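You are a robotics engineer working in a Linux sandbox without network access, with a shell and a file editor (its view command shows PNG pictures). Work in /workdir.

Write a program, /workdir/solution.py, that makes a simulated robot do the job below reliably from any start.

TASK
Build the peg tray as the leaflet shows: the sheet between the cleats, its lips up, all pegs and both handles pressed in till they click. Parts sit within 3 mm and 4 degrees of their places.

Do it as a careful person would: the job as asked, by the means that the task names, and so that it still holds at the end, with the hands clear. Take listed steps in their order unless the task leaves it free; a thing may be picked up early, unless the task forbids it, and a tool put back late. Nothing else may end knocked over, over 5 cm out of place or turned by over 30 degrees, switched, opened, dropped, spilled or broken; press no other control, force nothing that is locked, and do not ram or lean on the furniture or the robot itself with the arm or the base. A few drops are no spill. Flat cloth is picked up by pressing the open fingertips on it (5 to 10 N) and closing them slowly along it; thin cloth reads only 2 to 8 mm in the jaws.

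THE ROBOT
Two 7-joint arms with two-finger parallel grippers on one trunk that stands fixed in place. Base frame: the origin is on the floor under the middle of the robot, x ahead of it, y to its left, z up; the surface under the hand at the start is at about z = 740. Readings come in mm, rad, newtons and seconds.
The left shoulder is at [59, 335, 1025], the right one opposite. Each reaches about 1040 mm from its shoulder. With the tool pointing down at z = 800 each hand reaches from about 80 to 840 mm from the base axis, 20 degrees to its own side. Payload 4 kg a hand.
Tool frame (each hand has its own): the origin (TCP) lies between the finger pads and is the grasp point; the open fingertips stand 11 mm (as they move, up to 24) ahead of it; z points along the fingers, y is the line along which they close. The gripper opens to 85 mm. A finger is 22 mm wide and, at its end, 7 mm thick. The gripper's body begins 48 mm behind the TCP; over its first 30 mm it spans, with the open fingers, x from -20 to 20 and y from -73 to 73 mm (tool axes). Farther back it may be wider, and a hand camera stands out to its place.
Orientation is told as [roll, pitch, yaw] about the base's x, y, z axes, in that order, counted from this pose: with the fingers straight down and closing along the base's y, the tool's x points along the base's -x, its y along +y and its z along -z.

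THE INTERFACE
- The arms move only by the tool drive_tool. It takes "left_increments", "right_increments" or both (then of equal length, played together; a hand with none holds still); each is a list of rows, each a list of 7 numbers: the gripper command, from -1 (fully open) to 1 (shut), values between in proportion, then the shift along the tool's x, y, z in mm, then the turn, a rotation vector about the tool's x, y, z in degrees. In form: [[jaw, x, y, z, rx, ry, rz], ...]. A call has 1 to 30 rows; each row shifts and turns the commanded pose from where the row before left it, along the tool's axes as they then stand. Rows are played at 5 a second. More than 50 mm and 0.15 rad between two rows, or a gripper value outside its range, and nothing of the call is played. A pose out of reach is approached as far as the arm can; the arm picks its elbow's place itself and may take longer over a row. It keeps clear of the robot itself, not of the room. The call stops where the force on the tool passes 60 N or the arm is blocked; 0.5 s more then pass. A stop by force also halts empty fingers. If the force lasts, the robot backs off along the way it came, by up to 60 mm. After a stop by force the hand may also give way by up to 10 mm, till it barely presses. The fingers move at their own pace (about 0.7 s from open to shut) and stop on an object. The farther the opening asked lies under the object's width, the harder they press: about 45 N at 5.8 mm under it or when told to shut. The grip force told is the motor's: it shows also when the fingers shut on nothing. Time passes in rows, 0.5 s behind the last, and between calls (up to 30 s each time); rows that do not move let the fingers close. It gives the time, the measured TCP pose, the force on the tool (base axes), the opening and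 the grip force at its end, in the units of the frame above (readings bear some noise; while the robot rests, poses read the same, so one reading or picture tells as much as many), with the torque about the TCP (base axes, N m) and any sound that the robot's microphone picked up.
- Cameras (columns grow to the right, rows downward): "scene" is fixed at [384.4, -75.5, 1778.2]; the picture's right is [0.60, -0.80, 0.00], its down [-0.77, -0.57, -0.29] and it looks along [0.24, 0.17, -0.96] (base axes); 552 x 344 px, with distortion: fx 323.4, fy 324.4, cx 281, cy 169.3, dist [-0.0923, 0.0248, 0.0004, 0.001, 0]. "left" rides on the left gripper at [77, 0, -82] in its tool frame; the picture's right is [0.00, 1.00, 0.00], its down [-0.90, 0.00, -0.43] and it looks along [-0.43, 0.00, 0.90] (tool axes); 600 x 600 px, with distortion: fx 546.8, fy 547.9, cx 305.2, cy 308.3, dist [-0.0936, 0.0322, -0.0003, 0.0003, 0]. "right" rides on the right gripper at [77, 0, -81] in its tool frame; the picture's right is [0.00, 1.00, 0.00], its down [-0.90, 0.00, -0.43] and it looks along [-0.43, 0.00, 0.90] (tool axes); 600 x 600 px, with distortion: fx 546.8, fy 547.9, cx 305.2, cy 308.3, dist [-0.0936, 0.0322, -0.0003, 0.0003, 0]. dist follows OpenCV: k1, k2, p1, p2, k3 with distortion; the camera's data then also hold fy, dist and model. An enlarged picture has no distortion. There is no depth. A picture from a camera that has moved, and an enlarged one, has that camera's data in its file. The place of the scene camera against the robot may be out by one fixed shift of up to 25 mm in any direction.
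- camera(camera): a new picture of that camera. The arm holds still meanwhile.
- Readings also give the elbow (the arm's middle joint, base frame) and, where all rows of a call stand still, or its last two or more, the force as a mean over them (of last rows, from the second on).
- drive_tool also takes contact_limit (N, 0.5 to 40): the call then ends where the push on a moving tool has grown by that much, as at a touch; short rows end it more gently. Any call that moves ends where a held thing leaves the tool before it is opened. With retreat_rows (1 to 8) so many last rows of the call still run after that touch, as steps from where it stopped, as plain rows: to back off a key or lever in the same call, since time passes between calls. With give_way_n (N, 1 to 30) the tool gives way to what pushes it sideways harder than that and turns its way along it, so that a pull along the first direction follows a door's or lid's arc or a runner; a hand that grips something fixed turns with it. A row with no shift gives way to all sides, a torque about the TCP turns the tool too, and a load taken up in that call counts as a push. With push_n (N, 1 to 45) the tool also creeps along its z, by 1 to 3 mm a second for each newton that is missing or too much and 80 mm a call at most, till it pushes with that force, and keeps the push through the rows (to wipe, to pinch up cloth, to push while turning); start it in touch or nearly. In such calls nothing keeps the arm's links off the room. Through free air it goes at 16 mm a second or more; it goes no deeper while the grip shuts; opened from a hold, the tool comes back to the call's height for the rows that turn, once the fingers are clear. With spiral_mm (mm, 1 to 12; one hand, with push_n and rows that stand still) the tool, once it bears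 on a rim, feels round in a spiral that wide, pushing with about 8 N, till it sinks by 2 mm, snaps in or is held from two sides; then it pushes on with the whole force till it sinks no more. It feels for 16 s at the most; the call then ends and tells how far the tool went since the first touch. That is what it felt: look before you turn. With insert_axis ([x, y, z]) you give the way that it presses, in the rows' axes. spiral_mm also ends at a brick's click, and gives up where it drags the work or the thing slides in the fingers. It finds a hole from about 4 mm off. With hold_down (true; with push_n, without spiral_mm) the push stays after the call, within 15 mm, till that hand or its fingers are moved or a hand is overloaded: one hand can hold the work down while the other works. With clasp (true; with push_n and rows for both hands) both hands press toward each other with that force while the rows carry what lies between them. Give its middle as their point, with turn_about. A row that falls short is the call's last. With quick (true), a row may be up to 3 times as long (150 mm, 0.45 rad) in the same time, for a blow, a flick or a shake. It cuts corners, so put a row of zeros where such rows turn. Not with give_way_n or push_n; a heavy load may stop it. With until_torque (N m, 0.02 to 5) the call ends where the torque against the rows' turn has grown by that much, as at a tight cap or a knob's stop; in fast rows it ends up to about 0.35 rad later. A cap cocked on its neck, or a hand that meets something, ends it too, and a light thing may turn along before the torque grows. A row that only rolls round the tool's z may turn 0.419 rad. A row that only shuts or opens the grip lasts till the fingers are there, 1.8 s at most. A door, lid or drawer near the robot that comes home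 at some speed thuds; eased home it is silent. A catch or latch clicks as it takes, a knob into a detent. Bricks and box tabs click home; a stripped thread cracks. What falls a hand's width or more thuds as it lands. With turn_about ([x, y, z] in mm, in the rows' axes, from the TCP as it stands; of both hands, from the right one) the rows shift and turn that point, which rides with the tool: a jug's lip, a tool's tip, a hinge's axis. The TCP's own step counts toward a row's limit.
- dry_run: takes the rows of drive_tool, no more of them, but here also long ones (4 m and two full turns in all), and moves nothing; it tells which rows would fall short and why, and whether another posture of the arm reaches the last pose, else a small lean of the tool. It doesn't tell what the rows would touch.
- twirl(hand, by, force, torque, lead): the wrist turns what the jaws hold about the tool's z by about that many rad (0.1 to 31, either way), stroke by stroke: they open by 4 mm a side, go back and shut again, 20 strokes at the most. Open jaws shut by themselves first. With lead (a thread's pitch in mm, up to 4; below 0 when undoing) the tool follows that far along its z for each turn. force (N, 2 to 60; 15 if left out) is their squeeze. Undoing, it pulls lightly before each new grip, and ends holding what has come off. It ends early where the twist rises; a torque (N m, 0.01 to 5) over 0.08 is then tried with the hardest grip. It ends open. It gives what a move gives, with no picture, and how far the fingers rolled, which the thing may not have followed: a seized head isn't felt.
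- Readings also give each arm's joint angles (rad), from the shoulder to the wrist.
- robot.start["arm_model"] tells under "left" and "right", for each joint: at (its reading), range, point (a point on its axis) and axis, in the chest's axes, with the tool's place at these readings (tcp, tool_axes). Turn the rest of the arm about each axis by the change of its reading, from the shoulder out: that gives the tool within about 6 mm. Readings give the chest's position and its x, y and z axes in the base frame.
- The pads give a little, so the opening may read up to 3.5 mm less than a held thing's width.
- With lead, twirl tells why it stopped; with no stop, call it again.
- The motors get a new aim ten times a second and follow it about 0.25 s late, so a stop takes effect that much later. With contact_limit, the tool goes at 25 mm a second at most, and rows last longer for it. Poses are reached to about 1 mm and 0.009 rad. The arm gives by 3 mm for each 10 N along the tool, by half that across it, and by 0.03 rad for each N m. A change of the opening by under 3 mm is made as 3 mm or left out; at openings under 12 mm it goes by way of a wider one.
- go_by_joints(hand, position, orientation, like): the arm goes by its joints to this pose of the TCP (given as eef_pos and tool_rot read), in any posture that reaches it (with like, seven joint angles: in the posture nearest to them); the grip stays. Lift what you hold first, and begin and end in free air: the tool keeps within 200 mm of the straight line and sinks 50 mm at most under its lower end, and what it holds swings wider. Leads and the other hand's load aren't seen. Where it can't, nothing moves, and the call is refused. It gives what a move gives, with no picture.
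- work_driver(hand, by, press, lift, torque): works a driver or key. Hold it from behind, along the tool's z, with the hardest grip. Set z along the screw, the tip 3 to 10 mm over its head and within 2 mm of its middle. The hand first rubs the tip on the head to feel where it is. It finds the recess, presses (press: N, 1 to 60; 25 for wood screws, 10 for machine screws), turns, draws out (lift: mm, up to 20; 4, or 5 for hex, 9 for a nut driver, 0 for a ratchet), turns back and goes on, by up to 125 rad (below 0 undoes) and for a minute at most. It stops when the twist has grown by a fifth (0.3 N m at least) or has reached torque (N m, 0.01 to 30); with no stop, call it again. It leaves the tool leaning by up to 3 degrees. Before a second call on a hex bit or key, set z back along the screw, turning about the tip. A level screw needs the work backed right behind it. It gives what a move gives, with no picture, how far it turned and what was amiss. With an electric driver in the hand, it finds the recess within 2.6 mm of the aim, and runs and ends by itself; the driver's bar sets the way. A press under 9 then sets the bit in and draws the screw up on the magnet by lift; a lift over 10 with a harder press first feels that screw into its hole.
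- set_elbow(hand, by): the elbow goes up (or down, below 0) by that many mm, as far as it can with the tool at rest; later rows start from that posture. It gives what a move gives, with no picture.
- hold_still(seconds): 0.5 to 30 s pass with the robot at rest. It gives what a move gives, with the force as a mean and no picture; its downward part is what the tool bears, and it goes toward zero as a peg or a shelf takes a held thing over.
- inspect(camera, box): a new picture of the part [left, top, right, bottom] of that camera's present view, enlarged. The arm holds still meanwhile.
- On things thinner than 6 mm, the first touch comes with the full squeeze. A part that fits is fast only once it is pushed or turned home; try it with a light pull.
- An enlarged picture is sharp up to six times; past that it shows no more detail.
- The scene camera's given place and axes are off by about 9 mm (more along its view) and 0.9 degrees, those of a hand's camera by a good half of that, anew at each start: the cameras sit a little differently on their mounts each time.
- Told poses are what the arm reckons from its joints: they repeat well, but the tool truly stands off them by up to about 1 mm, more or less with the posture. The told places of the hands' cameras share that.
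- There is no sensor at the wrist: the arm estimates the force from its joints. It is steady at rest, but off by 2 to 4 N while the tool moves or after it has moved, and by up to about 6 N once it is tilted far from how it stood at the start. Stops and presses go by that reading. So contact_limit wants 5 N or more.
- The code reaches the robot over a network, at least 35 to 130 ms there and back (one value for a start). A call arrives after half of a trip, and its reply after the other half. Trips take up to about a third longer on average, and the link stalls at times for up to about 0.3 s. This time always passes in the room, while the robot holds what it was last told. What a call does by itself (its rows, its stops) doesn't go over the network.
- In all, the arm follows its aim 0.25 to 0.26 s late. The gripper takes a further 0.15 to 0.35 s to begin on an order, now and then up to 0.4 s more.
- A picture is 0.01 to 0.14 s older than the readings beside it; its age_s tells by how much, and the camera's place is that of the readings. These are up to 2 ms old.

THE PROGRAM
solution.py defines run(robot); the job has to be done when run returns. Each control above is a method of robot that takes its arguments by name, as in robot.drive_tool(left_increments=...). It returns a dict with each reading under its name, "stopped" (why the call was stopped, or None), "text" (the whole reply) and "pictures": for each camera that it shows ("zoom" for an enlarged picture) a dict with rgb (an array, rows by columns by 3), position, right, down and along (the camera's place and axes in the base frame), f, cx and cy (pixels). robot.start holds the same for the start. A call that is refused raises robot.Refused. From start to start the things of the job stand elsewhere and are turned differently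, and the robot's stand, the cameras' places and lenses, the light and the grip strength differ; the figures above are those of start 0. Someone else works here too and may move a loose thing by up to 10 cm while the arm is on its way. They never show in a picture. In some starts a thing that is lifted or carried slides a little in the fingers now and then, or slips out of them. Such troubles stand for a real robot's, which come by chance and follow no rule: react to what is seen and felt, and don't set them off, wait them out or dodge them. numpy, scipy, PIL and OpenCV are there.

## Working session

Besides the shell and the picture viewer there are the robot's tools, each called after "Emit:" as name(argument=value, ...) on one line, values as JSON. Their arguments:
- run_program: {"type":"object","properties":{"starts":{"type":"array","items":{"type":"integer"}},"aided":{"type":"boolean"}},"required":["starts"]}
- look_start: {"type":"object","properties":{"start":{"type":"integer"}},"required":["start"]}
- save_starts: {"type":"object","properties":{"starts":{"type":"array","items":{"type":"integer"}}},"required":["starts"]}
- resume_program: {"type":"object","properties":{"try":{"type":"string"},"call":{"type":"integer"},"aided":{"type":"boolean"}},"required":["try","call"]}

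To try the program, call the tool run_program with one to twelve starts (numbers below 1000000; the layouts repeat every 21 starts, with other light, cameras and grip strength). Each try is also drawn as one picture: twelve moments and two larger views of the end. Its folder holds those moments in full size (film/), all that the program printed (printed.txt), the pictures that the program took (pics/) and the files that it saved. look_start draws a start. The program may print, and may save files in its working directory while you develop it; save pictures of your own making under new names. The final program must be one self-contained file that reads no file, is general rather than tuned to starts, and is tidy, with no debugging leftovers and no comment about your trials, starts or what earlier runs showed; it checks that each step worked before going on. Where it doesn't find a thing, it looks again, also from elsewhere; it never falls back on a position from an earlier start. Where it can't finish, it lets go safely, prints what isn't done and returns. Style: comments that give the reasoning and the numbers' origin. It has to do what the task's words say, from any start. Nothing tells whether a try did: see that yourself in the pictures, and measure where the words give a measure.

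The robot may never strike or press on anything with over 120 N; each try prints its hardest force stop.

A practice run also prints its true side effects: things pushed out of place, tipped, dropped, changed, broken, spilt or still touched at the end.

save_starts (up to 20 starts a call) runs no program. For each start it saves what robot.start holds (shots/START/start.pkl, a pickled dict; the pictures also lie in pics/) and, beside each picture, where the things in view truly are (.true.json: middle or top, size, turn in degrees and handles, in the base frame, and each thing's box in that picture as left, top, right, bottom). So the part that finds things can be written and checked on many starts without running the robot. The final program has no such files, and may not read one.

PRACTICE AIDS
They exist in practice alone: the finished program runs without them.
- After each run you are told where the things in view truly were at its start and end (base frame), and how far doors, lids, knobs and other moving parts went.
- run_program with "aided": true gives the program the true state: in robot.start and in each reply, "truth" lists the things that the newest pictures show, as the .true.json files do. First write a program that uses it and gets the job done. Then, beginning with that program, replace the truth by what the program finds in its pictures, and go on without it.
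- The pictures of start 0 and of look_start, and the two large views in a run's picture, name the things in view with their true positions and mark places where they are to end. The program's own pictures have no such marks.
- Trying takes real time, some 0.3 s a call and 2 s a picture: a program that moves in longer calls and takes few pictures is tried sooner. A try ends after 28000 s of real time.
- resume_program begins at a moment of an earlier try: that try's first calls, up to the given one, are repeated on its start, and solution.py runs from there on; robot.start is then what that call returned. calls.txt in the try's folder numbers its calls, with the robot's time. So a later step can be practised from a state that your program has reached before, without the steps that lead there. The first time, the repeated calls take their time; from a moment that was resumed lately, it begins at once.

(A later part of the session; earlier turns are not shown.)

```bash
cd /workdir; cat src/4_arm.py src/9_run.py dev/dbg.py
```

```text
# ---------------------------------------------------------------- arms

def attitude(yaw, lean):
    """Tool axes: pointing down, turned by yaw, then tipped by the level rotation vector lean."""
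    return turn([lean[0], lean[1], 0]) @ turn(yaw * UP) @ POINTING_DOWN


def yaw_and_lean(axes):
    about = np.cross(-UP, axes[:, 2])
    lean = unit(about) * np.arctan2(np.linalg.norm(about), -axes[2, 2])
    return yaw_of(axes @ POINTING_DOWN), lean[:2]


def leaning(heading, angle):
    """The lean that points the fingers that way."""
    return angle * np.array([np.sin(heading), -np.cos(heading)])


def backed(tool, by):
    """The tool, drawn back along its fingers."""
    return nudged(tool, -by * np.eye(6)[2])


class Arm:
    """One arm with its hand and camera. Rows are relative, so it keeps track of its aim."""

    def __init__(self, cell, name):
        self.cell, self.robot, self.name = cell, cell.robot, name
        self.shoulder = SHOULDER[name]
        self.side = 1 if name == "left" else -1
        self.aim, self.aim_checks = self.tool, 9
        self.jaw = 1 - 2 * min(self.opening, 85) / 85
        self.mount = inverse(self.tool) @ told_frame(self.robot.start["pictures"][name])
        self.mount_error = np.zeros(6)
        self.lens = View(self.robot.start["pictures"][name])
        self.holding = False
        # A posture with the elbow up, as at the start, and each wrist joint mid-range.
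        self.at_ease = [*self.reading("joint angles")[:4], 0.0, 0.7, 0.0]

    def reading(self, key):
        return self.cell.reply[f"{self.name}_{key}"]

    @property
    def tool(self):
        axes = Rotation.from_euler("xyz", self.reading("tool_rot")).as_matrix() @ POINTING_DOWN
        return pose(self.reading("eef_pos"), axes)

    @property
    def opening(self):
        return self.reading("opening")

    @property
    def force(self):
        return np.array(self.reading("contact_force"), float)

    def look(self, point=None, span=None):
        """The camera's whole view, or the part of it that is span mm wide about a point, enlarged."""
        if point is None:
            reply = self.robot.camera(camera=self.name)
        else:
            self.lens.frame = nudged(self.tool @ self.mount, self.mount_error)
            last = self.lens.size - 1
            half = min(span / 2 * self.lens.scale(point), last.min() / 2)
            middle = np.clip(self.lens.pixel(point), half, last - half)
            reply = self.robot.inspect(camera=self.name, box=[int(v) for v in (*(middle - half), *(middle + half))])
        self.cell.listen(reply)
        return View(reply["pictures"][self.name if point is None else "zoom"], self.mount_error,
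                    [(arm.tool, arm.opening) for arm in self.cell.arms])

    def bearing(self, point):
        return heading_of(point - self.shoulder)

    @staticmethod
    def wrist(tool):
        return tool[..., :3, 3] - WRIST_BACK * tool[..., :3, 2]

    def stretch(self, tool):
        return np.linalg.norm(self.wrist(tool) - self.shoulder, axis=-1)

    def twist(self, tool):
        """The hand's turn from the middle of the last joint's range, where the camera is on
        the side away from the shoulder. The joint ends at 175 degrees either way, and the
        elbow's place adds up to some 20."""
        return wrap(yaw_of(tool[..., :3, :3] @ POINTING_DOWN) - self.bearing(self.wrist(tool)) + np.pi)

    def strain(self, tools, most_lean=62 * DEG):
        """How awkward these poses are, with room to lift from them; infinite out of reach.
        Mainly it is the lean, and more so where the jaws lean or the camera is on the low side."""
        tools = shifted(tools, 30 * UP)
        stretch, twist = self.stretch(tools), abs(self.twist(tools))
        lean = np.arccos(np.clip(-tools[..., 2, 2], -1, 1))
        # The wrist bends by 117 degrees at most, from the forearm as it lies with the elbow up.
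        line, bearing = self.wrist(tools) - self.shoulder, self.bearing(self.wrist(tools))
        pitch = np.arcsin(line[..., 2] / stretch) - np.arccos(np.clip(
            (FOREARM ** 2 + stretch ** 2 - UPPER_ARM ** 2) / (2 * FOREARM * stretch), -1, 1))
        forearm = np.stack([np.cos(pitch) * np.cos(bearing), np.cos(pitch) * np.sin(bearing), np.sin(pitch)], -1)
        bend = np.arccos(np.clip((forearm * tools[..., :3, 2]).sum(-1), -1, 1))
        cost = (lean + lean ** 2 / 2 + 0.4 * abs(tools[..., 2, 1]) + 0.5 * np.maximum(-tools[..., 2, 0], 0) + 0.1 * twist
                + 0.004 * np.maximum(stretch - 685, 0) + 0.5 * np.maximum(0.4 - bend, 0))
        return np.where((ARM_FOLD < stretch) & (stretch < ARM_REACH) & (twist < 150 * DEG)
                        & (lean < most_lean) & (bend < 108 * DEG), cost, np.inf)

    def reaches(self, *tools):
        return np.isfinite(self.strain(np.array(tools))).all()

    def outward(self, point, lean, twist=0.0, aside=0.0):
        """Tool axes with the fingers leaning toward that point: away from the shoulder, or from farther out."""
        bearing = self.bearing(point) - self.side * aside
        return attitude(bearing + np.pi + twist, leaning(bearing, lean))

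    def viewpoint(self, point, distance, lean=CAMERA_LEAN, twist=0.0, aside=0.0):
        """A tool pose with that point in the picture's middle, leaning otherwise where it has to."""
        for more in sorted(steps(-39, 39, 3), key=abs):
            axes = self.outward(point, lean + more, twist, aside)
            eye = point - distance * (axes @ self.mount[:3, 2])
            tool = pose(eye - axes @ self.mount[:3, 3], axes)
            if ARM_FOLD + 10 < self.stretch(tool) < ARM_REACH - 15:
                break
        return tool

    def leg(self, start, goal, twist, grip):
        """The way between two poses as a function of 0 to 1. The hand turns the way round that
        keeps the last joint (now at twist) in its range, and draws in where it would overreach.
        With a grip, the held part goes straight and stays level."""
        held = pose(axes=POINTING_DOWN) if grip is None else grip
        a, b = start @ held, goal @ held
        (yaw, lean), (end_yaw, end_lean) = (yaw_and_lean(f[:3, :3] @ POINTING_DOWN) for f in (a, b))
        needed = self.bearing(self.wrist(goal)) - self.bearing(self.wrist(start)) + self.twist(goal) - twist
        by = wrap(end_yaw - yaw)
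        if abs(by) > 10 * DEG:
            by = needed + wrap(by - needed)
        limit = max(ARM_REACH, self.stretch(start), self.stretch(goal)) + 3

        def at(s):
            axes = attitude(yaw + s * by, lean + s * (end_lean - lean)) @ POINTING_DOWN
            tool = pose(a[:3, 3] + s * (b - a)[:3, 3], axes) @ inverse(held)
            inward = unit((self.shoulder - self.wrist(tool)) * [1, 1, 0])
            return shifted(tool, max(self.stretch(tool) - limit, 0) * inward)
        return at

    def path(self, goals, step, grip=None):
        """Poses a row apart from the aim through the goals, eased at each leg's ends."""
        joint = -self.side * self.reading("joint angles")[6]
        start, poses = self.aim, []
        twist = joint + wrap(self.twist(start) - joint)
        for goal in goals:
            at, shares = self.leg(start, goal, twist, grip), np.linspace(0, 1, 21)
            gaps = np.array([gap(at(a), at(b)) for a, b in zip(shares, shares[1:])])
            # A row takes 50 mm and 0.15 rad at most; slow moves turn slowly too.
            rows = np.r_[0, np.cumsum((gaps / [step, min(0.135, 0.004 * step)]).max(1) + 1e-9)]
            count = int(np.ceil(rows[-1] + 1.0))
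            pace = np.minimum(1, 0.5 * np.minimum(np.arange(count) + 1, count - np.arange(count)))
            poses += [at(s) for s in np.interp(np.cumsum(pace) / pace.sum() * rows[-1], rows, shares)]
            start, twist = goal, self.twist(goal)
        return poses

    def rows(self, poses):
        rows = []
        for a, b in zip([self.aim] + poses, poses):
            move = inverse(a) @ b
            spin = Rotation.from_matrix(move[:3, :3]).as_rotvec(degrees=True)
            rows.append([float(v) for v in (self.jaw, *move[:3, 3], *spin)])
        return rows

    def could(self, *goals):
        """Whether its joints would take it through these poses."""
        poses = self.path(goals, 45)
        try:
            rows = self.rows(poses[::-1][::1 + len(poses) // 30][::-1])
            return "short" not in self.robot.dry_run(**{f"{self.name}_increments": rows})["text"]
        except self.robot.Refused:
            return False

    def drive(self, poses, **options):
        """Plays the poses, 30 to a call; False where the arm was stopped on the way."""
        for first in range(0, len(poses), 30):
            some = poses[first:first + 30]
            reply = self.cell.note(self.robot.drive_tool(**{f"{self.name}_increments": self.rows(some)}, **options))
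            short = "out of reach" in reply["text"]
            if reply["stopped"] or short or "push_n" in options:
                self.aim, self.aim_checks = self.tool, 1
                if short:
                    show(self, "SHORT")
                    raise Setback(f"the {self.name} arm can't reach there")
                return not reply["stopped"]
            self.aim = some[-1]
        return True

    def go(self, *goals, step=45.0, grip=None):
        self.play(self.path(goals, step, grip))

    def play(self, poses):
        """Moves through free air and comes to rest."""
        if not self.drive(poses + poses[-1:]):
            show(self, "STOPPED")
            raise Setback(f"the {self.name} arm was stopped: {self.cell.reply['stopped']}")
        # After a stop the aim is known only from one reading. The arm comes to rest about
        # 0.5 mm to any side of its aim, so the mean of the next readings tells it better.
        if gap(self.aim, self.tool)[0] > 3:
            self.aim, self.aim_checks = self.tool, 1
        elif self.aim_checks < 6:
            self.aim_checks += 1
            off = inverse(self.aim) @ self.tool
            self.aim = nudged(self.aim, np.r_[off[:3, 3], Rotation.from_matrix(off[:3, :3]).as_rotvec()]
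                              / self.aim_checks)

    def settle(self, goal, step=12.0, grip=None):
        """Goes to the goal, then leads the aim by what the arm has stopped short."""
        self.go(goal, step=step, grip=grip)
        for _ in range(3):
            distance, angle = gap(self.tool, goal)
            if distance < 0.45 and angle < 0.2 * DEG:
                break
            self.drive([goal @ inverse(self.tool) @ self.aim] * 2)

    def feel(self, goal, limit=8.0, step=3.0):
        """Moves slowly toward the goal; True where it touched something first."""
        return not self.drive(self.path([goal], step), contact_limit=limit)

    def set_jaws(self, opening):
        self.jaw = 1 - 2 * opening / 85
        self.holding = False
        self.drive([self.aim])

    def grasp(self, width, tolerance=1.2):
        """Shuts the jaws on a thing of that width."""
        self.set_jaws(0)
        if abs(self.opening - width) > tolerance:
            raise Setback(f"the jaws shut to {self.opening:.1f} mm instead of {width:.1f}")
        self.holding = True

    def release(self, clearance=JAW_ROOM):
        self.set_jaws(min(self.opening + 2 * clearance, 85))

    def relax(self):
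        """Takes the aim back to where the tool is, which ends a push."""
        self.drive(self.path([self.tool], 5))

    def above(self, tool, z):
        """That pose, raised to z at least, and drawn in where it would then overreach."""
        tool = shifted(tool, max(z - tool[2, 3], 0) * UP)
        inward = unit((self.shoulder - self.wrist(tool)) * [1, 1, 0])
        return shifted(tool, max(self.stretch(tool) - ARM_REACH - 8, 0) * inward)

    def rise(self, z=CLEAR_Z):
        if self.aim[2, 3] < z - 1:
            self.go(self.above(self.aim, z), step=25)

    def travel(self, goal, opening=None):
        """Goes to the goal over all that is on the table; the jaws change up there."""
        self.rise()
        if opening is not None and abs(self.opening - opening) > 3:
            self.set_jaws(opening)
        self.go(*([self.above(goal, CLEAR_Z)] if goal[2, 3] < CLEAR_Z - 1 else []), goal)

    def swing(self, goal):
        """Goes there by the joints, which ends in an easy posture whatever it began in; False if it can't."""
        self.rise()
        angles = Rotation.from_matrix(goal[:3, :3] @ POINTING_DOWN).as_euler("xyz")
        try:
            reply = self.robot.go_by_joints(hand=self.name, position=goal[:3, 3].tolist(),
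                                            orientation=angles.tolist(), like=self.at_ease)
        except self.robot.Refused as why:
            dbg("REFUSED", str(why)[:200])
            return False
        self.cell.note(reply)
        self.aim, self.aim_checks = self.tool, 1
        return gap(self.tool, goal)[0] < 10

    def park(self):
        """Out to its own side, clear of the other arm and of the work."""
        bearing = self.side * 30 * DEG
        point = np.r_[self.shoulder[:2] + 560 * np.array([np.cos(bearing), np.sin(bearing)]), TABLE_Z + 270]
        goal = pose(point, self.outward(point, 10 * DEG))
        if gap(self.aim, goal)[0] > 10 and not self.swing(goal):
            self.travel(goal)

    def views_of(self, point, span, elevation, marks=None):
        """Yields enlarged views of a point, each from another side. The other hand should hide
        few of the marks. The fingers fill the picture's foot, so the point may be set high in it."""
        other = self.cell.other(self)
        looking_ahead = pose(axes=[[0, 0, 1], [-1, 0, 0], [0, -1, 0]])
        eyes = chained(pose(point), turned(2, self.bearing(point) + steps(-100, 100, 10)), turned(1, elevation),
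                       pose(grid((-310, -380, -450), [0])))
        aims = chained(turned(1, steps(0, 11, 11)), looking_ahead, turned(2, steps(-150, 180, 30)))
        tools = chained(eyes, aims) @ inverse(self.mount)
        headings = np.repeat(yaw_of(eyes), len(aims))
        costs = [np.linalg.norm(eye - point) / 500
                 + (0 if marks is None else 4 * hidden(eye, marks, other.tool, other.opening).mean()) for eye in eyes[:, :3, 3]]
        costs = np.repeat(costs, len(aims)) + self.strain(tools, 80 * DEG)
        # Each hand is some 50 mm thick about its axis and its camera.
        hand = np.r_[np.linspace(FINGERTIP * UP, -WRIST_BACK * UP, 6), self.mount[None, :3, 3]]
        apart = np.linalg.norm(apply(tools, hand)[:, :, None] - apply(other.tool, hand), axis=-1).min((1, 2))
        costs[(apart < 140) | (tools[:, 2, 3] < CLEAR_Z) | ~self.cell.terrain.clears(shifted(tools, -40 * UP), 76)] = np.inf
        aside = np.full(len(tools), 70 * DEG)
        self.rise()
        self.set_jaws(85)
        for _ in range(10):
            best = np.argmin(np.where(aside > 35 * DEG, costs - 1.5 * aside, np.inf))
            if aside[best] < 35 * DEG or np.isinf(costs[best]):
                return
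            if self.swing(tools[best]):
                aside = np.minimum(aside, abs(wrap(headings - headings[best])))
                dbg("   view", self.name, "heading %.0f" % (headings[best] / DEG), self.tool, self.reading("joint angles"), self.cell.reply["time_s"])
                yield self.look(point, span)
            costs[np.linalg.norm(self.wrist(tools) - self.wrist(tools[best]), axis=-1) < 70] = np.inf


# ---------------------------------------------------------------- the whole job

def persist(cell, name, tries, step):
    """Does a step, and begins it again after a setback or while it gives False; False where it can't be done."""
    while tries > 0:
        try:
            if step() is not False:
                return True
            tries -= 1
        except (Setback, cell.robot.Refused) as why:
            tries -= getattr(why, "tries", 1)
            print(f"{name}: {why}")
            dbg("SETBACK", name, why, cell.robot.n); cell.robot.camera(camera="scene")
            for _ in range(3):
                with contextlib.suppress(Setback, cell.robot.Refused):
                    cell.let_go()
                    break
    print(f"not done: {name}")
    return False


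def prepare(cell):
    if not all(persist(cell, f"{arm.name} camera", 3, lambda: cell.calibrate(arm)) for arm in cell.arms[::-1]):
        return False
    import pickle; c=cell; pickle.dump((c.board,c.left.mount,c.right.mount,c.left.mount_error,c.right.mount_error),open('state.pkl','wb'))
    cell.sheet_place = cell.board[:3, 3] + [20, 350, 0]
    return persist(cell, "sheet", 7, lambda: lay_sheet(cell))


def mount_parts(cell):
    dbg("CALL", cell.robot.n)
    if not persist(cell, "finding the parts", 2, lambda: take_stock(cell)):
        return False
    far = 1 if (cell.board[:3, 3] - SHOULDER["right"]) @ cell.board[:3, 0] > 0 else -1
    places = [(PEG, pose(hole + SHEET_THICK * UP)) for hole in PEG_HOLES]
    places += [(HANDLE, upright(end * HANDLE_HOLES[-1, 0], 0, 0, np.pi / 2)) for end in (far, -far)]
    for number, (kind, place) in enumerate(places, 1):
        dbg("PART", number, cell.robot.n, cell.reply["time_s"])
        if persist(cell, f"part {number} of 8, a {kind.name}", 14, Errand(cell, kind, place).advance):
            cell.mounted.append((kind, place))
    return len(cell.mounted) == len(places)


def run(robot):
    robot = Spy(robot)
    cell = Cell(robot)
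    done = prepare(cell) and mount_parts(cell)
    for arm in cell.arms:
        persist(cell, f"parking the {arm.name} arm", 2, arm.park)
    print("The tray is built." if done else "The tray isn't finished.")
    import time; dbg("DONE", done, cell.reply["time_s"], TIMES, time.process_time())
np.set_printoptions(precision=2,suppress=True,linewidth=200)
def dbg(*a):
    def f(x):
        if isinstance(x,np.ndarray) and x.shape==(4,4):
            down=x[2,2]<0 and abs(np.linalg.norm(x[:3,3]))>0
            return '<%s y%.1f t%.1f>'%(np.round(x[:3,3],1),yaw_of(x[:3,:3]@POINTING_DOWN if down else x)/DEG,min(tilt_of(x),np.pi-tilt_of(x))/DEG)
        if isinstance(x,float): return '%.2f'%x
        return str(x)
    print(*map(f,a),file=open('log.txt','a'))
def show(arm,t=''):
    r=arm.cell.reply
    dbg('  ',t,arm.name[0],r['time_s'],arm.tool,'aim-err',arm.tool[:3,3]-arm.aim[:3,3],'F',arm.reading('contact_force'),'o',arm.opening,[l[:400] for l in r['text'].split('\n') if not l.startswith(('left_','right_','chest','time_s')) and 'joints allow' not in l] or '')
def nearest_truth(cell,kind,frame):
    c=apply(frame,[0,0,3.5 if kind is PEG else 19]); T=[t for t in cell.robot.last_truth if kind.name in t['name']]
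    if not T: return None,c
    return min(T,key=lambda t:np.linalg.norm(np.array(t['centre'])-c)),c
def keep(tag,**d):
    import pickle
    keep.n=getattr(keep,'n',0)+1
    d['views']=[dict(rgb=v.rgb.astype(np.uint8),frame=v.frame,focal=v.focal,centre=v.centre,lens=v.lens,hands=v.hands) for v in d['views']]
    pickle.dump(d,open('%s%02d.pkl'%(tag,keep.n),'wb')); return keep.n
def stray_truth(cell,kind,frame,views):
    t,c=nearest_truth(cell,kind,frame); n=keep('stray',kind=kind.name,frame=frame,views=views,truth=t)
    if t: d=np.array(t['centre'])-c; dbg('   #%d true-found'%n,d,'tilt',t['tilt'],'WRONG' if np.linalg.norm(d)>2.5 or abs(t['tilt']-tilt_of(frame)/DEG)>6 else '')
def watch_truth(arm,kind,found,seat,views):
    cell=arm.cell; t,c=nearest_truth(cell,kind,found); n=keep('watch',kind=kind.name,frame=found,seat=seat,tool=arm.tool,views=views,truth=t)
    if t: d=np.array(t['centre'])-c; dbg('   #%d true-found'%n,d,'tilt',t['tilt'],tilt_of(found)/DEG,'WRONG' if np.linalg.norm(d)>3.2 or abs(t['tilt']-tilt_of(found)/DEG)>2.5 else '')
def held_truth(arm,grip): pass
def own_truth(arm,kind,held,found,view):
    t,c=nearest_truth(arm.cell,kind,held); n=keep('own',kind=kind.name,frame=found,held=held,tool=arm.tool,views=[view],truth=t)
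    if t: dbg('   #%d true-believed'%n,np.array(t['centre'])-c,'tilt',t['tilt'])

class Spy:
    def __init__(s,r): s.__dict__.update(r=r,n=0,last_truth=[],known={})
    def __setattr__(s,k,v): setattr(s.r,k,v)
    def __getattr__(s,k):
        f=getattr(s.r,k)
        if not callable(f) or isinstance(f,type): return f
        def g(**a):
            import time; t0=time.time(); s.__dict__['n']+=1
            try: r=f(**a)
            finally: e=TIMES.setdefault(k,[0,0]); e[0]+=1; e[1]=round(e[1]+time.time()-t0,1)
            if r.get('time_s',0)>CAP: dbg('DONE CAP'); raise SystemExit
            for l in r['text'].split('\n'):
                if ('heard' in l and l!='heard: snap') or l.startswith('stopped') and 'contact_limit' not in a: dbg('      NOTE [%d %s %s]'%(s.n,k,r.get('time_s')),l[:300])
            if k in('camera','inspect'):
                s.__dict__['last_truth']=r.get('truth',[])
                for t in s.last_truth:
                    if 'peg' in t['name'] or 'handle' in t['name']: continue
                    o=s.known.get(t['name']); c=np.array(t['centre']); s.known[t['name']]=c
                    if o is not None and np.linalg.norm(c-o)>6 and ('sheet' not in t['name'] or c[2]<752): dbg('      MOVED [%d]'%s.n,t['name'],o,c,t['yaw'])
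            return r
        return g
LOG=[]
TIMES={}
CAP=2200
```

```bash
cd /workdir; cat src/5_cell.py src/6_sheet.py
```

```text
# ---------------------------------------------------------------- the job

def nearest_turn(frame, like):
    """The frame, or the same turned by half a turn, whichever is more like the other."""
    return frame if frame[:3, 0] @ like[:3, 0] >= 0 else frame @ upright(0, 0, 0, np.pi)


class Cell:
    def __init__(self, robot):
        self.robot, self.reply = robot, robot.start
        self.arms = self.left, self.right = Arm(self, "left"), Arm(self, "right")
        self.board = self.sheet_place = self.stands_place = None
        self.latched = False
        self.terrain = Terrain()
        self.stock = {PEG: [], HANDLE: []}      # poses of the parts that are still in their stands
        self.mounted = []                       # kinds and places on the board of those that have clicked

    def note(self, reply):
        self.reply = reply
        self.listen(reply)
        for arm in self.arms:
            if arm.holding and arm.opening < 1:
                arm.holding = False
                raise Setback("it slipped out of the jaws")
        return reply

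    def listen(self, reply):
        """A push fit snaps as it goes home, and pops as it comes out again."""
        heard = " ".join(line for line in reply["text"].splitlines() if "heard" in line)
        self.latched = (self.latched or "snap" in heard) and "pop" not in heard

    def other(self, arm):
        return self.right if arm is self.left else self.left

    def places(self, arm, first=None):
        """Where to look for a thing: where it is expected, then all over the arm's part of the table."""
        around = grid((690, 600, 820), arm.side * np.array([180, 500, -100, 700]), TABLE_Z)
        if first is None:
            return list(around)
        return [first] + sorted(around, key=lambda p: np.linalg.norm(p - first))

    def find_plate(self, arm, plate, z, expected):
        """Seeks the board or the sheet; gives its pose and a view of it from straight above."""
        self.other(arm).park()
        for point in self.places(arm, expected):
            for _ in range(3):
                arm.travel(arm.viewpoint(point, 440), opening=85)
                view = arm.look()
                found = plate.search(view, z)
                if found is None:
                    break
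                if np.linalg.norm(found[:2, 3] - point[:2]) < 40:
                    measured = plate.measure(view, found, 7, *((LOOSE, 4) if plate is SHEET else ()))[0]
                    # Once it is built, no hole of the board is left to be seen.
                    if measured is not None or plate is BOARD:
                        return (found if measured is None else measured), view
                    break
                point = found[:3, 3]
        raise Setback("the board isn't to be seen" if plate is BOARD else "the sheet isn't to be seen")

    def keep_board(self, frame):
        """The board keeps the sense that it was first given, so its holes keep their numbers."""
        self.board = frame if self.board is None else nearest_turn(frame, self.board)
        return self.board

    def find_board(self, arm):
        frame, view = self.find_plate(arm, BOARD, BOARD_Z, None if self.board is None else self.board[:3, 3])
        # The sheet may lie a little askew, so only the handles' holes tell the board's place for sure.
        ends = BOARD_ENDS.measure(view, frame, 3)[0]
        self.keep_board(frame if ends is None else ends)
        return view

    def parts(self):
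        """Kinds and poses of all parts that are where they belong."""
        return ([(kind, frame) for kind, frames in self.stock.items() for frame in frames]
                + [(kind, self.board @ place) for kind, place in self.mounted])

    def survey(self, arm, point):
        """A view from straight above, which also brings the terrain up to date."""
        self.other(arm).park()
        arm.travel(arm.viewpoint(np.r_[point[:2], TABLE_Z], 420), opening=85)
        view = arm.look()
        self.terrain.learn(view)
        self.terrain.draw(self.board, self.parts())
        return view

    def steady(self):
        """After a setback the aims are taken anew from the readings."""
        for arm in self.arms:
            arm.aim, arm.aim_checks = arm.tool, 1

    def let_go(self):
        """Sets down what is still held, opens the jaws and lifts both hands clear."""
        self.steady()
        for arm in self.arms:
            if arm.holding:
                arm.feel(shifted(arm.aim, (TABLE_Z - arm.aim[2, 3]) * UP), 6)
            if arm.jaw == 1:
                arm.release()
                arm.go(backed(arm.aim, 40), step=15)
            arm.rise()

    def calibrate(self, arm):
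        """Finds how the hand camera really sits (some 5 mm and half a degree off) from
        views of the bare board's holes with the hand turned and leaned in different ways."""
        view = self.find_board(arm)
        views, start = [view], self.board
        for distance, lean, twist in ((360, 20, -80), (340, 42, 0), (360, 20, 80), (230, 25, 0)):
            arm.travel(arm.viewpoint(start[:3, 3], distance, lean * DEG, twist * DEG))
            views.append(arm.look())
        sightings = [BOARD.measure(view, start, 15)[1] for view in views]
        if sum(len(seen) >= 4 for seen in sightings) < 4:
            raise Setback("too few of the board's holes were seen")
        # Spreads from the task: the mount's error, and that of each told pose; holes are found to 0.2 px.
        mount, told = np.repeat([4.0, 0.4 * DEG], 3), np.repeat([0.5, 0.08 * DEG], 3)

        def misses(x):
            board, out = nudged(start, x[6:12] * FLAT), []
            for view, seen, slip in zip(views, sightings, x[12:].reshape(-1, 6)):
                view.frame = nudged(view.told, x[:6] * mount + slip * told)
                out += [(view.pixel(apply(board, BOARD.holes[i])) - px) / 0.2 for i, px in seen.items()]
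            return np.r_[np.concatenate(out), x]

        fit = least_squares(misses, np.zeros(12 + 6 * len(views)), method="lm")
        if abs(fit.x[12:]).max() > 4.5:
            raise Setback("the views of the board don't agree")
        arm.mount_error = fit.x[:6] * mount
        self.keep_board(nudged(start, fit.x[6:12] * FLAT))
        dbg("calibrated", arm.name, arm.mount_error[:3], arm.mount_error[3:] / DEG, "slip", abs(fit.x[12:]).max(), "rms", fit.fun[:-len(fit.x)].std() * 0.2, [len(s) for s in sightings], self.board)



# ---------------------------------------------------------------- the sheet

def lip_grip(side, flip, lean):
    """The tool in the sheet's frame, gripping the middle of a lip as low as it can: the
    sheet's weight pries at the jaws, and the lip's 18 mm are all the lever that they have."""
    axes = turn([0, lean, 0]) @ turn(flip * UP) @ POINTING_DOWN
    tip = np.array([0, side * LIP_Y, SHEET_THICK + 0.5 + 11 * abs(np.sin(lean))])
    return pose(tip - FINGERTIP * axes[:, 2], axes)


def plan_sheet(cell, sheet):
    """The arm, its place on the sheet, and the sheet's half turn on the board: the grip
    that leans and turns least and hides least from the other hand's camera."""
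    plans = []
    for arm, side, flip, half, lean in itertools.product(
            (cell.left, cell.right), (-1, 1), (0, np.pi), (0, np.pi), steps(-30, 30, 5)):
        hold = lip_grip(side, flip, lean)
        pick, place = sheet @ hold, cell.board @ upright(0, 0, 0, half) @ hold
        if arm.reaches(shifted(pick, 50 * UP), shifted(place, 50 * UP)):
            to_eye = unit(cell.other(arm).shoulder - cell.board[:3, 3])
            in_sight = to_eye @ ((place - cell.board)[:3, 3] / LIP_Y + place[:3, 0])
            cost = abs(lean) + 0.1 * abs(arm.twist(pick) - arm.twist(place)) + 0.15 * in_sight
            plans.append((cost, arm, hold, half))
    if not plans:
        raise Setback("the sheet is out of reach")
    return min(plans, key=lambda plan: plan[0])[1:]


def measure_sheet(view, guess, reach, least=4):
    """The pose of the sheet's underside from its holes, which are seen on its top; or None."""
    top = SHEET.measure(view, nudged(guess, [0, 0, SHEET_THICK, 0, 0, 0]), reach, LOOSE, least)[0]
    if top is not None and reach > 3:
        top = SHEET.measure(view, top, 2, LOOSE, least)[0]
    return None if top is None else nudged(top, [0, 0, -SHEET_THICK, 0, 0, 0])


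def find_sheet(cell, expected):
    """The sheet's pose, and the view that shows it."""
    top, view = cell.find_plate(cell.left, SHEET, TABLE_Z + 10, expected)
    sheet = nudged(top, [0, 0, -SHEET_THICK, 0, 0, 0])
    if sheet[2, 3] < TABLE_Z + 3:
        flat = SHEET.measure(view, upright(*top[:2, 3], TABLE_Z + SHEET_THICK, yaw_of(top)))[0]
        sheet = sheet if flat is None else shifted(flat, -SHEET_THICK * UP)
    return sheet, view


def is_laid(view, sheet, board):
    """Between the cleats the sheet has 1 mm of play; on one, its middle is 2 mm too high."""
    board = BOARD_ENDS.measure(view, board, 6, NEARLY_FLAT, 3)[0]
    if board is None or sheet is None:
        return False
    off = inverse(board) @ nearest_turn(sheet, board)
    corners = grid((-1, 1), (-1, 1)) * [*SHEET_HALF, 0]
    dbg("is_laid", off, abs(apply(off, corners) - corners)[:, :2].max())
    return abs(apply(off, corners) - corners)[:, :2].max() < 1.9 and off[2, 3] < 1.3


def take_sheet(arm, sheet, hold):
    """Grips the lip; gives the sheet's pose in the tool."""
    pick = sheet @ hold
    arm.travel(shifted(pick, 60 * UP), opening=25)
    if not SHEET.sightings(arm.look(), nudged(sheet, [0, 0, SHEET_THICK, 0, 0, 0]), 3):
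        raise Setback("the sheet isn't where it was")
    arm.settle(shifted(pick, 24 * UP))
    if not arm.feel(shifted(arm.aim, -20 * UP), 6):
        arm.feel(shifted(arm.aim, -12 * UP), 6, 1.5)
    show(arm, "felt"); dbg("depth", (arm.tool - pick)[:3, 3])
    if arm.tool[2, 3] > pick[2, 3] + 5:
        raise Setback("the fingers came down on the lip")
    arm.drive([shifted(arm.tool, UP)] * 2)
    arm.grasp(SHEET_THICK)
    return inverse(arm.tool) @ sheet


def lift_sheet(arm):
    """Lifts till the far edge is 20 mm over the cleats. A weak grip lets it hang by up to
    25 degrees, which the jaws tell: 17 mm of droop for each mm that they are pried open."""
    low, shut, height = arm.aim, arm.opening, 0
    while height < (wanted := min(45 + 17 * (arm.opening - shut), 140)):
        height = wanted + 10
        arm.go(shifted(low, height * UP), step=10)
    show(arm, "lifted %.0f %.1f" % (height, arm.reading("grasp_force")))
    return TABLE_Z + height


def lower_sheet(arm, eye, grip, board, half):
    """Steers the sheet over the cleats by the other hand's pictures, and sets it down.
    The droop is left alone: the far edge lands first, and the sheet levels as the lip follows."""
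    lip = pose(apply(inverse(grip), FINGERTIP * UP))
    arm.go(board @ upright(0, 0, 12, half) @ inverse(grip), step=10, grip=grip)
    for _ in range(6):
        view = eye.look()
        followed = BOARD_ENDS.measure(view, board, 4)[0]
        if followed is not None and gap(followed, board)[0] > 0.8:
            board = followed
        goal, seen = board @ upright(0, 0, 0, half), measure_sheet(view, arm.tool @ grip, 12, 3)
        if seen is None:
            dbg("UNSEEN")
            break
        droop = Rotation.from_matrix((inverse(goal) @ seen)[:3, :3]).as_rotvec()[0]
        level = seen @ lip @ pose(axes=turn([-droop, 0, 0])) @ inverse(lip)
        off = inverse(goal) @ level
        dbg("sheet in board", len(SHEET.sightings(view, nudged(seen, [0, 0, 2, 0, 0, 0]), 2)), off, "droop", droop / DEG, "slid", inverse(arm.tool @ grip) @ level, "board", None if followed is None else inverse(board) @ followed)
        if off[2, 3] < 10 and abs(off[:2, 3]).max() < 0.45 and abs(yaw_of(off)) < 0.2 * DEG:
            break
        grip = inverse(arm.tool) @ level
        arm.go(shifted(goal, 7 * UP) @ inverse(level) @ arm.aim, step=8, grip=grip)
    arm.feel(shifted(arm.aim, -16 * UP), 6, 1.5)
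    arm.release(8)
    arm.go(shifted(arm.aim, 60 * UP), step=15)


def lay_sheet(cell):
    sheet, view = find_sheet(cell, cell.sheet_place)
    if is_laid(view, sheet, cell.board):
        return
    arm, hold, half = plan_sheet(cell, sheet)
    eye = cell.other(arm)
    dbg("sheet", sheet, "plan", arm.name, hold, half)

    def watch(plate):
        """Leaning far back, the eye leaves the other arm room; it picks the side where that hides least."""
        holes, holder = apply(cell.board, PEG_HOLES), cell.board @ upright(0, 0, 7, half) @ hold
        stands = [eye.viewpoint(cell.board[:3, 3], 450, 65 * DEG, aside=aside) for aside in steps(0, 45, 15)]
        eye.travel(min(stands, key=lambda tool: hidden((tool @ eye.mount)[:3, 3], holes, holder, 2, 9).sum()), opening=85)
        view = eye.look()
        board = plate.measure(view, cell.board, 6, NEARLY_FLAT, 3)[0]
        if board is None:
            raise Setback("the board isn't where it was")
        return board

    nearly_there = gap(nearest_turn(sheet, cell.board), cell.board)[0] < 15
    board = watch(BOARD_ENDS) if nearly_there else None
    grip = take_sheet(arm, sheet, hold)
    z = lift_sheet(arm)
    if not nearly_there:
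        # It is turned near the table's front edge, where its corners clear the leaflet.
        x, y = np.clip(cell.board[0, 3] - 80, 580, 640), cell.board[1, 3] + arm.side * 340
        yaws = yaw_of(sheet), yaw_of(cell.board) + half
        cell.sheet_place = np.array([x, y, TABLE_Z])
        arm.go(*(upright(x, y, z, yaw) @ inverse(grip) for yaw in yaws), step=20, grip=grip)
        board = watch(BOARD)
        arm.go(upright(*board[:2, 3], z, yaw_of(board) + half) @ inverse(grip), step=20, grip=grip)
    cell.sheet_place = board[:3, 3]
    lower_sheet(arm, eye, grip, board, half)
    view = cell.find_board(cell.left)
    if not is_laid(view, measure_sheet(view, cell.board, 6), cell.board):
        raise Setback("the sheet doesn't lie between the cleats")
```

```bash
cd /workdir; cat src/7_parts.py
```

```text
# ---------------------------------------------------------------- finding pegs and handles

LEVEL = np.eye(3)
LIKELY, SURE = 0.44, 0.58       # marks of a fit: a wrong one gets some 0.35, a right one 0.5 to 0.9
ENTERED = 8.0       # a part that is less high over its seat has its pins' bevels in the board
ON_TOP = np.array([9, 9, 0, 0, 0, 0.2])     # the spread of a part that stands in its stand


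def pegs_in(view):
    fits = [PEG.fit([view], upright(*spot[:2, 3], PEG_STAND_Z), LEVEL, ON_TOP, 4, True)
            for score, spot in spots(view, PEG_STAND_Z + HEAD_SIDE) if score > 0.7]
    return [frame for frame, mark in fits if mark > SURE]


def handles_in(view):
    """Bars are also found on the leaflet and along edges. The handles stand side by side, 70 mm
    apart, so each bar is tried with a fellow on either side of it; the pair that fits best wins."""
    def fitted(frame):
        return HANDLE.search([view], [frame] * 4, LEVEL, 0.4 * ON_TOP, True)

    best = (LIKELY, [])
    for _, bar in bars(view, HANDLE_STAND_Z + BAR_Z, legs=False)[:8]:
        first, mark = fitted(shifted(bar, -BAR_Z * UP))
        for side in (-1, 1) if mark > best[0] else ():
            second, second_mark = fitted(first @ pose([0, side * 70, 0]))
            if min(mark, second_mark) > best[0]:
                best = (min(mark, second_mark), [first, second])
    return best[1]


def take_stock(cell):
    """Finds the parts in their stands. Those nearest to the board are used first."""
    cell.terrain.learn(cell.find_board(cell.left))
    for point in cell.places(cell.right, cell.board[:3, 3] + [-50, -300, 0]):
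        view = cell.survey(cell.right, point)
        for kind, finder in ((PEG, pegs_in), (HANDLE, handles_in)):
            found = [f for f in finder(view) if not cell.terrain.under(apply(cell.board, BOARD_CORNERS))[cell.terrain.cells(f[:3, 3])]]
            if len(found) > len(cell.stock[kind]):
                cell.stock[kind] = sorted(found, key=lambda f: np.linalg.norm((f - cell.board)[:3, 3]))
        if len(cell.stock[PEG]) >= 6 and cell.stock[HANDLE]:
            break
    else:
        raise Setback("not all parts are to be seen")
    dbg("found", *[f for _, f in cell.parts()])
    # A stand with its lugs reaches up to 40 mm beyond its parts.
    for kind, frames in cell.stock.items():
        cell.terrain.stands[cell.terrain.under(apply(np.array(frames), kind.points).reshape(-1, 3), 36)] = kind.stand_z
    cell.stands_place = np.mean([frame[:3, 3] for _, frame in cell.parts()], 0)


def study(cell, kind, hint):
    """The pose of a part that lies anyhow about that pose of its middle, and the fit's mark."""
    point = hint[:3, 3]
    arm = min(cell.arms, key=lambda arm: np.linalg.norm(point - arm.shoulder))
    cell.other(arm).park()
    arm.travel(arm.viewpoint(point, 300), opening=85)
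    views = [arm.look(point, kind.span), *itertools.islice(arm.views_of(point, kind.span, 45 * DEG), 2)]
    for spread in (kind.astray, 0.4 * kind.astray):
        frame, mark = kind.search(views, hint @ kind.attitudes @ pose(-kind.middle), hint[:3, :3], spread)
        hint = kind.pivot(frame, hint[:3, :3])
    dbg("studied", kind.name, frame, "tilt", tilt_of(frame) / DEG, "mark", mark, len(views)); stray_truth(cell, kind, frame, views)
    below = max(TABLE_Z - apply(frame, kind.points)[:, 2].min(), 0)
    if below > 5 or any(gap(kind.pivot(other), kind.pivot(frame))[0] < 10 for _, other in cell.parts()):
        mark = 0.0
    return shifted(frame, below * UP), mark


def hints_of(cell, kind, holes, aside):
    """Rough poses of the middles of all that looks like such a part and isn't accounted for, best
    first. It may well have dropped into one of these holes. The views are taken so far aside."""
    views = [cell.survey(cell.right, cell.stands_place + [aside / 2, y, 0]) for y in (30 - aside / 2, -200 - aside)]
    views += [cell.survey(cell.left, cell.board[:3, 3] + [x + aside / 2, y, 0]) for x, y in ((0, 330 + aside), (-80, aside))]
    views.append(cell.find_board(cell.left))
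    terrain, hints = cell.terrain, []
    terrain.draw(cell.board, cell.parts())
    ground = np.minimum(minimum_filter(terrain.height, 7), PEG_STAND_Z)
    known = np.concatenate([np.zeros((1, 3))] + [apply(frame, other.points) for other, frame in cell.parts()])
    for view in views:
        for frame in holes:
            if view.shows(apply(frame, kind.points)).all():
                found, mark = kind.search([view], [frame] * 5, LEVEL, 0.2 * kind.astray, True)
                if mark > LIKELY:
                    hints.append((2 * mark, kind.pivot(found, frame[:3, :3])))
        for score, hint in kind.candidates(view, BOARD_Z + kind.seen_at):
            # Each is moved along the line of sight down to where there is room for it.
            pixel = view.pixel(hint[:3, 3])
            hint[:3, 3] = point = view.at_height(pixel, ground[terrain.cells(hint[:3, 3])] + kind.seen_at)
            if (not terrain.barred[terrain.cells(point)]
                    and np.linalg.norm(view.pixel(known) - pixel, axis=1).min() > 7 * view.scale(point)):
                hints.append((score, hint))
    dbg("hints", *[x for h in sorted(hints, key=lambda h: -h[0])[:6] for x in (float(h[0]), h[1][:2, 3])])
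    return [hint for _, hint in sorted(hints, key=lambda h: -h[0])]


def find_stray(cell, kind, holes):
    """Seeks a part that has been let go of, all over the table; then once more from elsewhere."""
    cell.left.park()
    cell.right.park()
    cell.note(cell.robot.hold_still(seconds=8))     # a peg rolls for some 10 s
    fits, tried = [(None, 0.0)], []
    for aside in (0, 160):
        most = len(tried) + 4
        for hint in hints_of(cell, kind, holes, aside):
            if len(tried) < most and fits[-1][1] < SURE and all(gap(hint, other)[0] > 18 for other in tried):
                tried.append(hint)
                fits.append(study(cell, kind, hint))
        frame, mark = max(fits, key=lambda fit: fit[1])
        if mark > (LIKELY + SURE) / 2 or aside and mark > LIKELY:
            return frame
    raise Impasse("it isn't to be seen")


# ---------------------------------------------------------------- planning

def rate(cell, kind, frame):
    """For each arm and hold: the strain of holding the part there, and which of its like poses has it."""
    frames = frame @ kind.twins
    tools = frames[:, None] @ kind.holds
    costs, downward = np.full((2, *tools.shape[:2]), np.inf), tools[..., 2, 2] < -0.4
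    costs[:, downward] = [arm.strain(tools[downward]) for arm in cell.arms]
    for width in np.unique(kind.widths):
        some = np.isfinite(costs).any(0) & (kind.widths == width)
        costs[:, some] += np.where(cell.terrain.clears(tools[some], width), 0, np.inf)
    return costs.min(1), frames, costs.argmin(1)


def plan(cell, kind, part, seat, astray):
    """The next move toward the seat: the arm, the hold's number, the part's pose and its goal, and
    whether that is the seat. A part that lies badly is first laid down better, twice if need be."""
    stops = [seat]
    if astray:
        for near in (cell.board[1, 3] + 330, cell.stands_place[1] - 160):
            spot = cell.terrain.free_spot([INLAND_X, near])
            stops += list(kind.lying_on(pose(spot) @ kind.rests, TABLE_Z))
    taken, parts, part_twin = rate(cell, kind, part)
    put, goals, goal_twin = (np.array(column) for column in zip(*(rate(cell, kind, stop) for stop in stops)))
    put += kind.costs
    put[0, :, ~kind.true] = np.inf
    rest = np.r_[0, np.full(len(stops) - 1, np.inf)]     # the cost from each stop on to the seat
    for _ in range(2):
        onward = (put + rest[:, None, None]).min(0)
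        rest[1:] = 1.5 + (put[1:] - kind.costs + onward).min((1, 2))
    costs = taken + put + rest[:, None, None]
    for _ in range(20):
        stop, side, k = np.unravel_index(costs.argmin(), costs.shape)
        if np.isinf(costs.min()):
            break
        arm, hold = cell.arms[side], kind.holds[k]
        start, goal = parts[part_twin[side, k]], goals[stop, goal_twin[stop, side, k]]
        take, put = start @ hold, goal @ hold
        if arm.could(arm.above(backed(take, 40), CLEAR_Z), backed(take, 40), take,
                     shifted(take, 45 * UP), shifted(put, 45 * UP), put):
            dbg("plan", arm.name, "stop", stop, "cost", costs.min(), "true", kind.true[k], "hold", hold, "pick", start @ hold, "put", goal @ hold, "goal tilt", tilt_of(goal) / DEG)
            return arm, k, start, goal, stop == 0
        dbg("NOT-COULD", arm.name, start @ hold, goal @ hold)
        alike = (kind.holds[:, :3, :3] * hold[:3, :3]).sum((1, 2)) > 1 + 2 * np.cos(13 * DEG)
        costs[slice(1) if stop == 0 else slice(1, None), side, alike] = np.inf
    raise Impasse("it can't be reached")


# ---------------------------------------------------------------- handling

def pick(arm, kind, part, k, sunk):
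    """Takes the part in that hold; gives its pose in the tool."""
    middle = apply(part, kind.middle)
    arm.travel(arm.viewpoint(middle, 250), opening=85)
    spread = ON_TOP * [1, 1, 1, 1, 1, kind is HANDLE] * (0.3 if sunk else 0.15)
    part, mark = kind.search([arm.look(middle, kind.span)], [part] * 5, LEVEL, spread, sunk)
    dbg("refit", part, mark)
    if mark < LIKELY:
        raise Setback("it isn't where it was")
    tool = part @ kind.holds[k]
    arm.travel(backed(tool, 40), opening=kind.widths[k] + 2 * JAW_ROOM)
    arm.settle(backed(tool, 18))
    # Of a handle that lies, the pads get 5 mm at best, so they go down to the ground.
    if arm.feel(backed(arm.aim, -18), 7) or kind is HANDLE and not sunk and arm.feel(shifted(arm.aim, -5 * UP), 6, 1):
        arm.drive([shifted(arm.tool, 0.4 * UP)] * 2)
        dbg("TOUCHED", (inverse(tool) @ arm.tool)[:3, 3], (arm.tool - tool)[:3, 3])
    if (inverse(tool) @ arm.tool)[2, 3] < -3:
        raise Setback("the fingers came down on something")
    arm.drive([arm.aim] * 2)
    grip = inverse(arm.tool) @ part
    grip[1, 3] = inverse(kind.holds[k])[1, 3]       # the jaws centre it
    arm.grasp(kind.widths[k], 2 if kind.true[k] else 8)
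    dbg("grasped", arm.opening, arm.reading("grasp_force"), arm.force)
    return grip


def carry(arm, kind, grip, tool):
    """Takes the held part to that tool pose, or as near over it as is safe. It goes slowly and
    only as high as the things on its way ask: a part that falls far bounces off the table."""
    arm.go(shifted(arm.aim, (kind.pin_long + 5) * UP), step=6)
    # A place near the table's front edge is approached from behind.
    behind = [arm.above(shifted(tool, [INLAND_X - tool[0, 3], 0, 0]), 0)] if tool[0, 3] < INLAND_X - 60 else []
    poses = np.array([arm.aim] + arm.path([*behind, tool], 15))
    hand = np.concatenate([box_points(*box, 16) for box in hand_boxes(arm.opening)])
    lifts = arm.cell.terrain.lifts(poses, np.r_[hand, apply(grip, kind.points[::5])])
    # It climbs a row ahead of need and by 6 mm a row, for the arm rounds off its corners.
    rows = np.arange(len(poses))
    lifts = (lifts - 6 * (abs(rows[:, None] - rows) - 1).clip(0)).max(1)
    dbg("lifts", np.round(lifts).astype(int))
    poses = [arm.above(at, at[2, 3] + lift) for at, lift in zip(poses, lifts)]
    arm.play(arm.path(poses[:1], 10) + poses)


def leave(arm):
    arm.release()
    arm.go(backed(arm.aim, 40), step=15)


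def set_down(arm, kind, grip, goal):
    """Lays the part down there, till it is felt to touch."""
    above = shifted(goal @ inverse(grip), 18 * UP)
    carry(arm, kind, grip, above)
    arm.go(above, step=15)
    arm.feel(shifted(arm.aim, -24 * UP), 6, 2)
    arm.relax()
    leave(arm)


def check_grip(arm, grip):
    """A peg's pose in the tool by the hand's own camera; None where it has slid, for one view can't tell how."""
    held = arm.tool @ grip
    view = arm.look(apply(held, PEG.middle), PEG.span)
    found, mark = PEG.fit([view], held, held[:3, :3], 2 * np.eye(6)[0], 3)
    dbg("own", mark, inverse(held) @ found); own_truth(arm, PEG, held, found, view)
    return inverse(arm.tool) @ found if mark > LIKELY and gap(found, held)[0] < 1.2 else None


def watch(arm, kind, grip, seat):
    """The other hand looks at the held part and at its holes from two sides. Gives
    grip and seat as it sees them; what the two arms differ by is the same in both."""
    eye, held, views = arm.cell.other(arm), arm.tool @ grip, []
    rims = (kind.holes.holes[:, None] + 7 * circle(12)).reshape(-1, 3)
    pins = np.concatenate(kind.pins)
    marks = np.r_[apply(seat, rims), apply(held, np.r_[pins[::len(pins) // 16], kind.points[::len(kind.points) // 40]])]
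    for view in eye.views_of(apply(seat, (kind.pin_long + kind.top / 2) * UP), kind.span, 33 * DEG, marks):
        seen = kind.holes.measure(view, seat, 8, least=len(kind.holes.holes))[0]
        if seen is None:
            dbg("NOHOLE")
            continue
        if views:
            view.frame = seat @ inverse(seen) @ view.frame
        else:
            seat = seen
        views.append(view)
        if len(views) == 2:
            break
    eye.park()
    if not views:
        raise Setback("the holes aren't where they were")
    for spread in (kind.slide, 2.5 * kind.slide):
        found, mark = kind.search(views, [held], held[:3, :3], spread)
        dbg("watched", len(views), "mark", mark, "in seat", inverse(seat) @ found, "slid", inverse(held) @ found, "SLID" if gap(found, held)[0] > 4 or gap(found, held)[1] > 3 * DEG else ""); watch_truth(arm, kind, found, seat, views)
        if mark > LIKELY:
            return inverse(arm.tool) @ found, seat
    dbg("UNSEEN")
    return grip, seat


def press(arm, height, limit, rest, place):
    """Lowers the aim in steps of some 4 N till a click, that force, or a slide in the jaws.
    Under load the arm swerves, which would cock a handle and drag the board; so each step
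    also leads the tool back over its place and yields to what pushes it sideways."""
    cell = arm.cell
    for _ in range(24):
        force = arm.force - rest
        if cell.latched or force[2] > limit or height() < -2.5:
            break
        aside = 0.6 * (place - arm.tool[:3, 3]) + 0.2 * force * (force[2] > 3)
        arm.drive([shifted(arm.aim, aside * [1, 1, 0] - 3 * UP)] * 3)
        LOG.append("%.1f/%.0f,%.0f,%.0f%s" % (height(), *arm.force, "*" * cell.latched))


def aligned(arm, kind, grip, seat, height):
    """The tool pose that has the pins' ends that high over their holes, and the part as upright
    as the arm's reach allows; what is left of its tilt, the holes take out."""
    ends = pose(-kind.pin_long * UP)
    goal = shifted(seat, height * UP)
    tilt = Rotation.from_matrix((inverse(goal) @ arm.tool @ grip)[:3, :3]).as_rotvec() * [1, 1, 0]
    for share in (0, 0.25, 0.5, 0.75, 1):
        tool = goal @ pose(axes=turn(share * tilt)) @ inverse(grip @ ends)
        if arm.stretch(tool) < ARM_REACH + 12:
            break
    return tool


def insert(arm, kind, grip, seat, limit, grope):
    """Pushes the held part into its seat; True where its pins went in."""
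    def height():
        return (arm.tool @ grip)[2, 3] - seat[2, 3]

    above = aligned(arm, kind, grip, seat, 3)
    arm.settle(above)
    LOG.clear(); held_truth(arm, grip)
    rest, place = arm.force, above[:3, 3]
    press(arm, height, 8, rest, place)
    if grope and height() > ENTERED:
        arm.drive([arm.aim] * 2, push_n=10, spiral_mm=3, insert_axis=(-UP @ arm.tool[:3, :3]).tolist())
        show(arm, "SPIRAL")
        place = arm.tool[:3, 3]
    inside = height() < ENTERED
    if inside:
        pinch = apply(inverse(grip), FINGERTIP * UP)
        press(arm, height, limit, rest, place + apply(seat, pinch) - apply(above @ grip, pinch))
    dbg("pressed", arm.cell.latched, " ".join(LOG), "at", inverse(seat) @ arm.tool @ grip)
    arm.relax()
    return inside


def seat_part(arm, kind, grip, seat, fresh):
    """Puts the held part in its holes and presses it. Without a click it is drawn out and looked
    at again; when it goes in for the second time, it is left there for the fingertips."""
    cell, entries = arm.cell, 0
    # Held by one leg, a handle can't be pressed straight.
    firm = abs(apply(inverse(grip), FINGERTIP * UP)[0]) < LEG_X / 2
    carry(arm, kind, grip, aligned(arm, kind, grip, seat, 14))
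    for attempt in range(6):
        arm.go(aligned(arm, kind, grip, seat, 14), step=15)
        believed, grip = grip, check_grip(arm, grip) if fresh and kind is PEG and attempt == 0 else None
        if grip is None:
            grip, seat = watch(arm, kind, believed, seat)
            if attempt < 3 and gap(grip, believed)[1] > 5 * DEG:
                continue
        entries += insert(arm, kind, grip, seat, 24 if firm else 9, attempt > 1)
        if cell.latched or entries > firm or arm.feel(shifted(arm.aim, 14 * UP), 10):
            leave(arm)
            return
    raise Setback("it didn't find its holes")


def tamp(cell, kind, place):
    """Presses a part home with the shut fingertips. Their lowest edge lies level,
    and across a handle's bar, so that the push is straight down."""
    cell.find_board(cell.left)
    seat = cell.board @ place
    top, plans = apply(seat, kind.top * UP), []
    for arm, lean, aside, twist in itertools.product(cell.arms, steps(10, 50, 4), steps(-45, 45, 15), (-1, 1)):
        heading = arm.bearing(top) + aside
        axes = attitude(heading + twist * np.pi / 2, leaning(heading, lean))
        tool = pose(top - axes @ [0, -7 * np.sign(axes[2, 1]), FINGERTIP], axes)
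        if arm.reaches(tool) and (kind is PEG or abs(axes[:, 0] @ seat[:3, 0]) < np.cos(30 * DEG)):
            plans.append((lean + 0.1 * abs(aside), arm, tool))
    if not plans:
        raise Setback("it can't be reached")
    _, arm, tool = min(plans, key=lambda plan: plan[0])

    def height():
        return arm.tool[2, 3] - tool[2, 3]

    cell.other(arm).park()
    arm.travel(shifted(tool, 40 * UP), opening=0)
    arm.settle(shifted(tool, 16 * UP))
    LOG.clear()
    rest = arm.force
    press(arm, height, 38, rest, tool[:3, 3])
    # A part that was home already can't click again, but it bears the whole push down there.
    cell.latched |= abs(height()) < (1.8 if kind is PEG else 0.5) and (arm.force - rest)[2] > 38
    dbg("TAMPED", arm.name, tool, cell.latched, " ".join(LOG))
    arm.relax()
    arm.go(shifted(arm.aim, 30 * UP), step=15)


class Errand:
    """One part on its way to its place on the board, with what is known of it between tries."""

    def __init__(self, cell, kind, place):
        self.cell, self.kind, self.place = cell, kind, place
        self.home = cell.stock[kind].pop(0)
        self.fresh = True       # it hasn't been reached for yet
        self.laid = None        # where it has just been laid down
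        self.tamped = cell.latched = False

    def locate(self):
        cell, kind, laid, self.laid = self.cell, self.kind, self.laid, None
        if self.fresh:
            return self.home
        if laid is not None:
            cell.note(cell.robot.hold_still(seconds=4))
            frame, mark = study(cell, kind, kind.pivot(laid, upright(0, 0, 0, heading_of(laid[:3, 0]))[:3, :3]))
            if mark > SURE:
                return frame
        return find_stray(cell, kind, [self.home, cell.board @ self.place])

    def advance(self):
        """Gets the part a step on; True once it has clicked."""
        cell, kind = self.cell, self.kind
        if cell.latched:
            return True
        part = self.locate()
        off = inverse(cell.board @ self.place) @ part
        in_holes = np.linalg.norm(off[:2, 3]) < 4 and off[2, 2] > np.cos(12 * DEG) and not self.tamped
        if in_holes or self.move(part) and not cell.latched:
            self.tamped = True
            tamp(cell, kind, self.place)
        return cell.latched

    def move(self, part):
        """Takes it to its seat (True), or to where it lies better."""
        cell, kind, board, fresh = self.cell, self.kind, self.cell.board, self.fresh
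        for arm in cell.arms:
            arm.park()
        cell.terrain.draw(board, cell.parts())
        arm, k, part, goal, last = plan(cell, kind, part, board @ self.place, not fresh)
        if last:
            # The two arms differ by up to 2 mm, so the one that does it looks for itself.
            cell.find_board(arm)
            if gap(cell.board, board)[0] > 8:
                return False
            goal = cell.board @ inverse(board) @ goal
        self.fresh = self.tamped = False
        grip = pick(arm, kind, part, k, fresh)
        try:
            if last:
                seat_part(arm, kind, grip, goal, fresh)
            else:
                set_down(arm, kind, grip, goal)
                self.laid = goal
        except Setback:
            if arm.holding and not cell.latched:
                cell.steady()
                set_down(arm, kind, grip, part)
            raise
        return last
```

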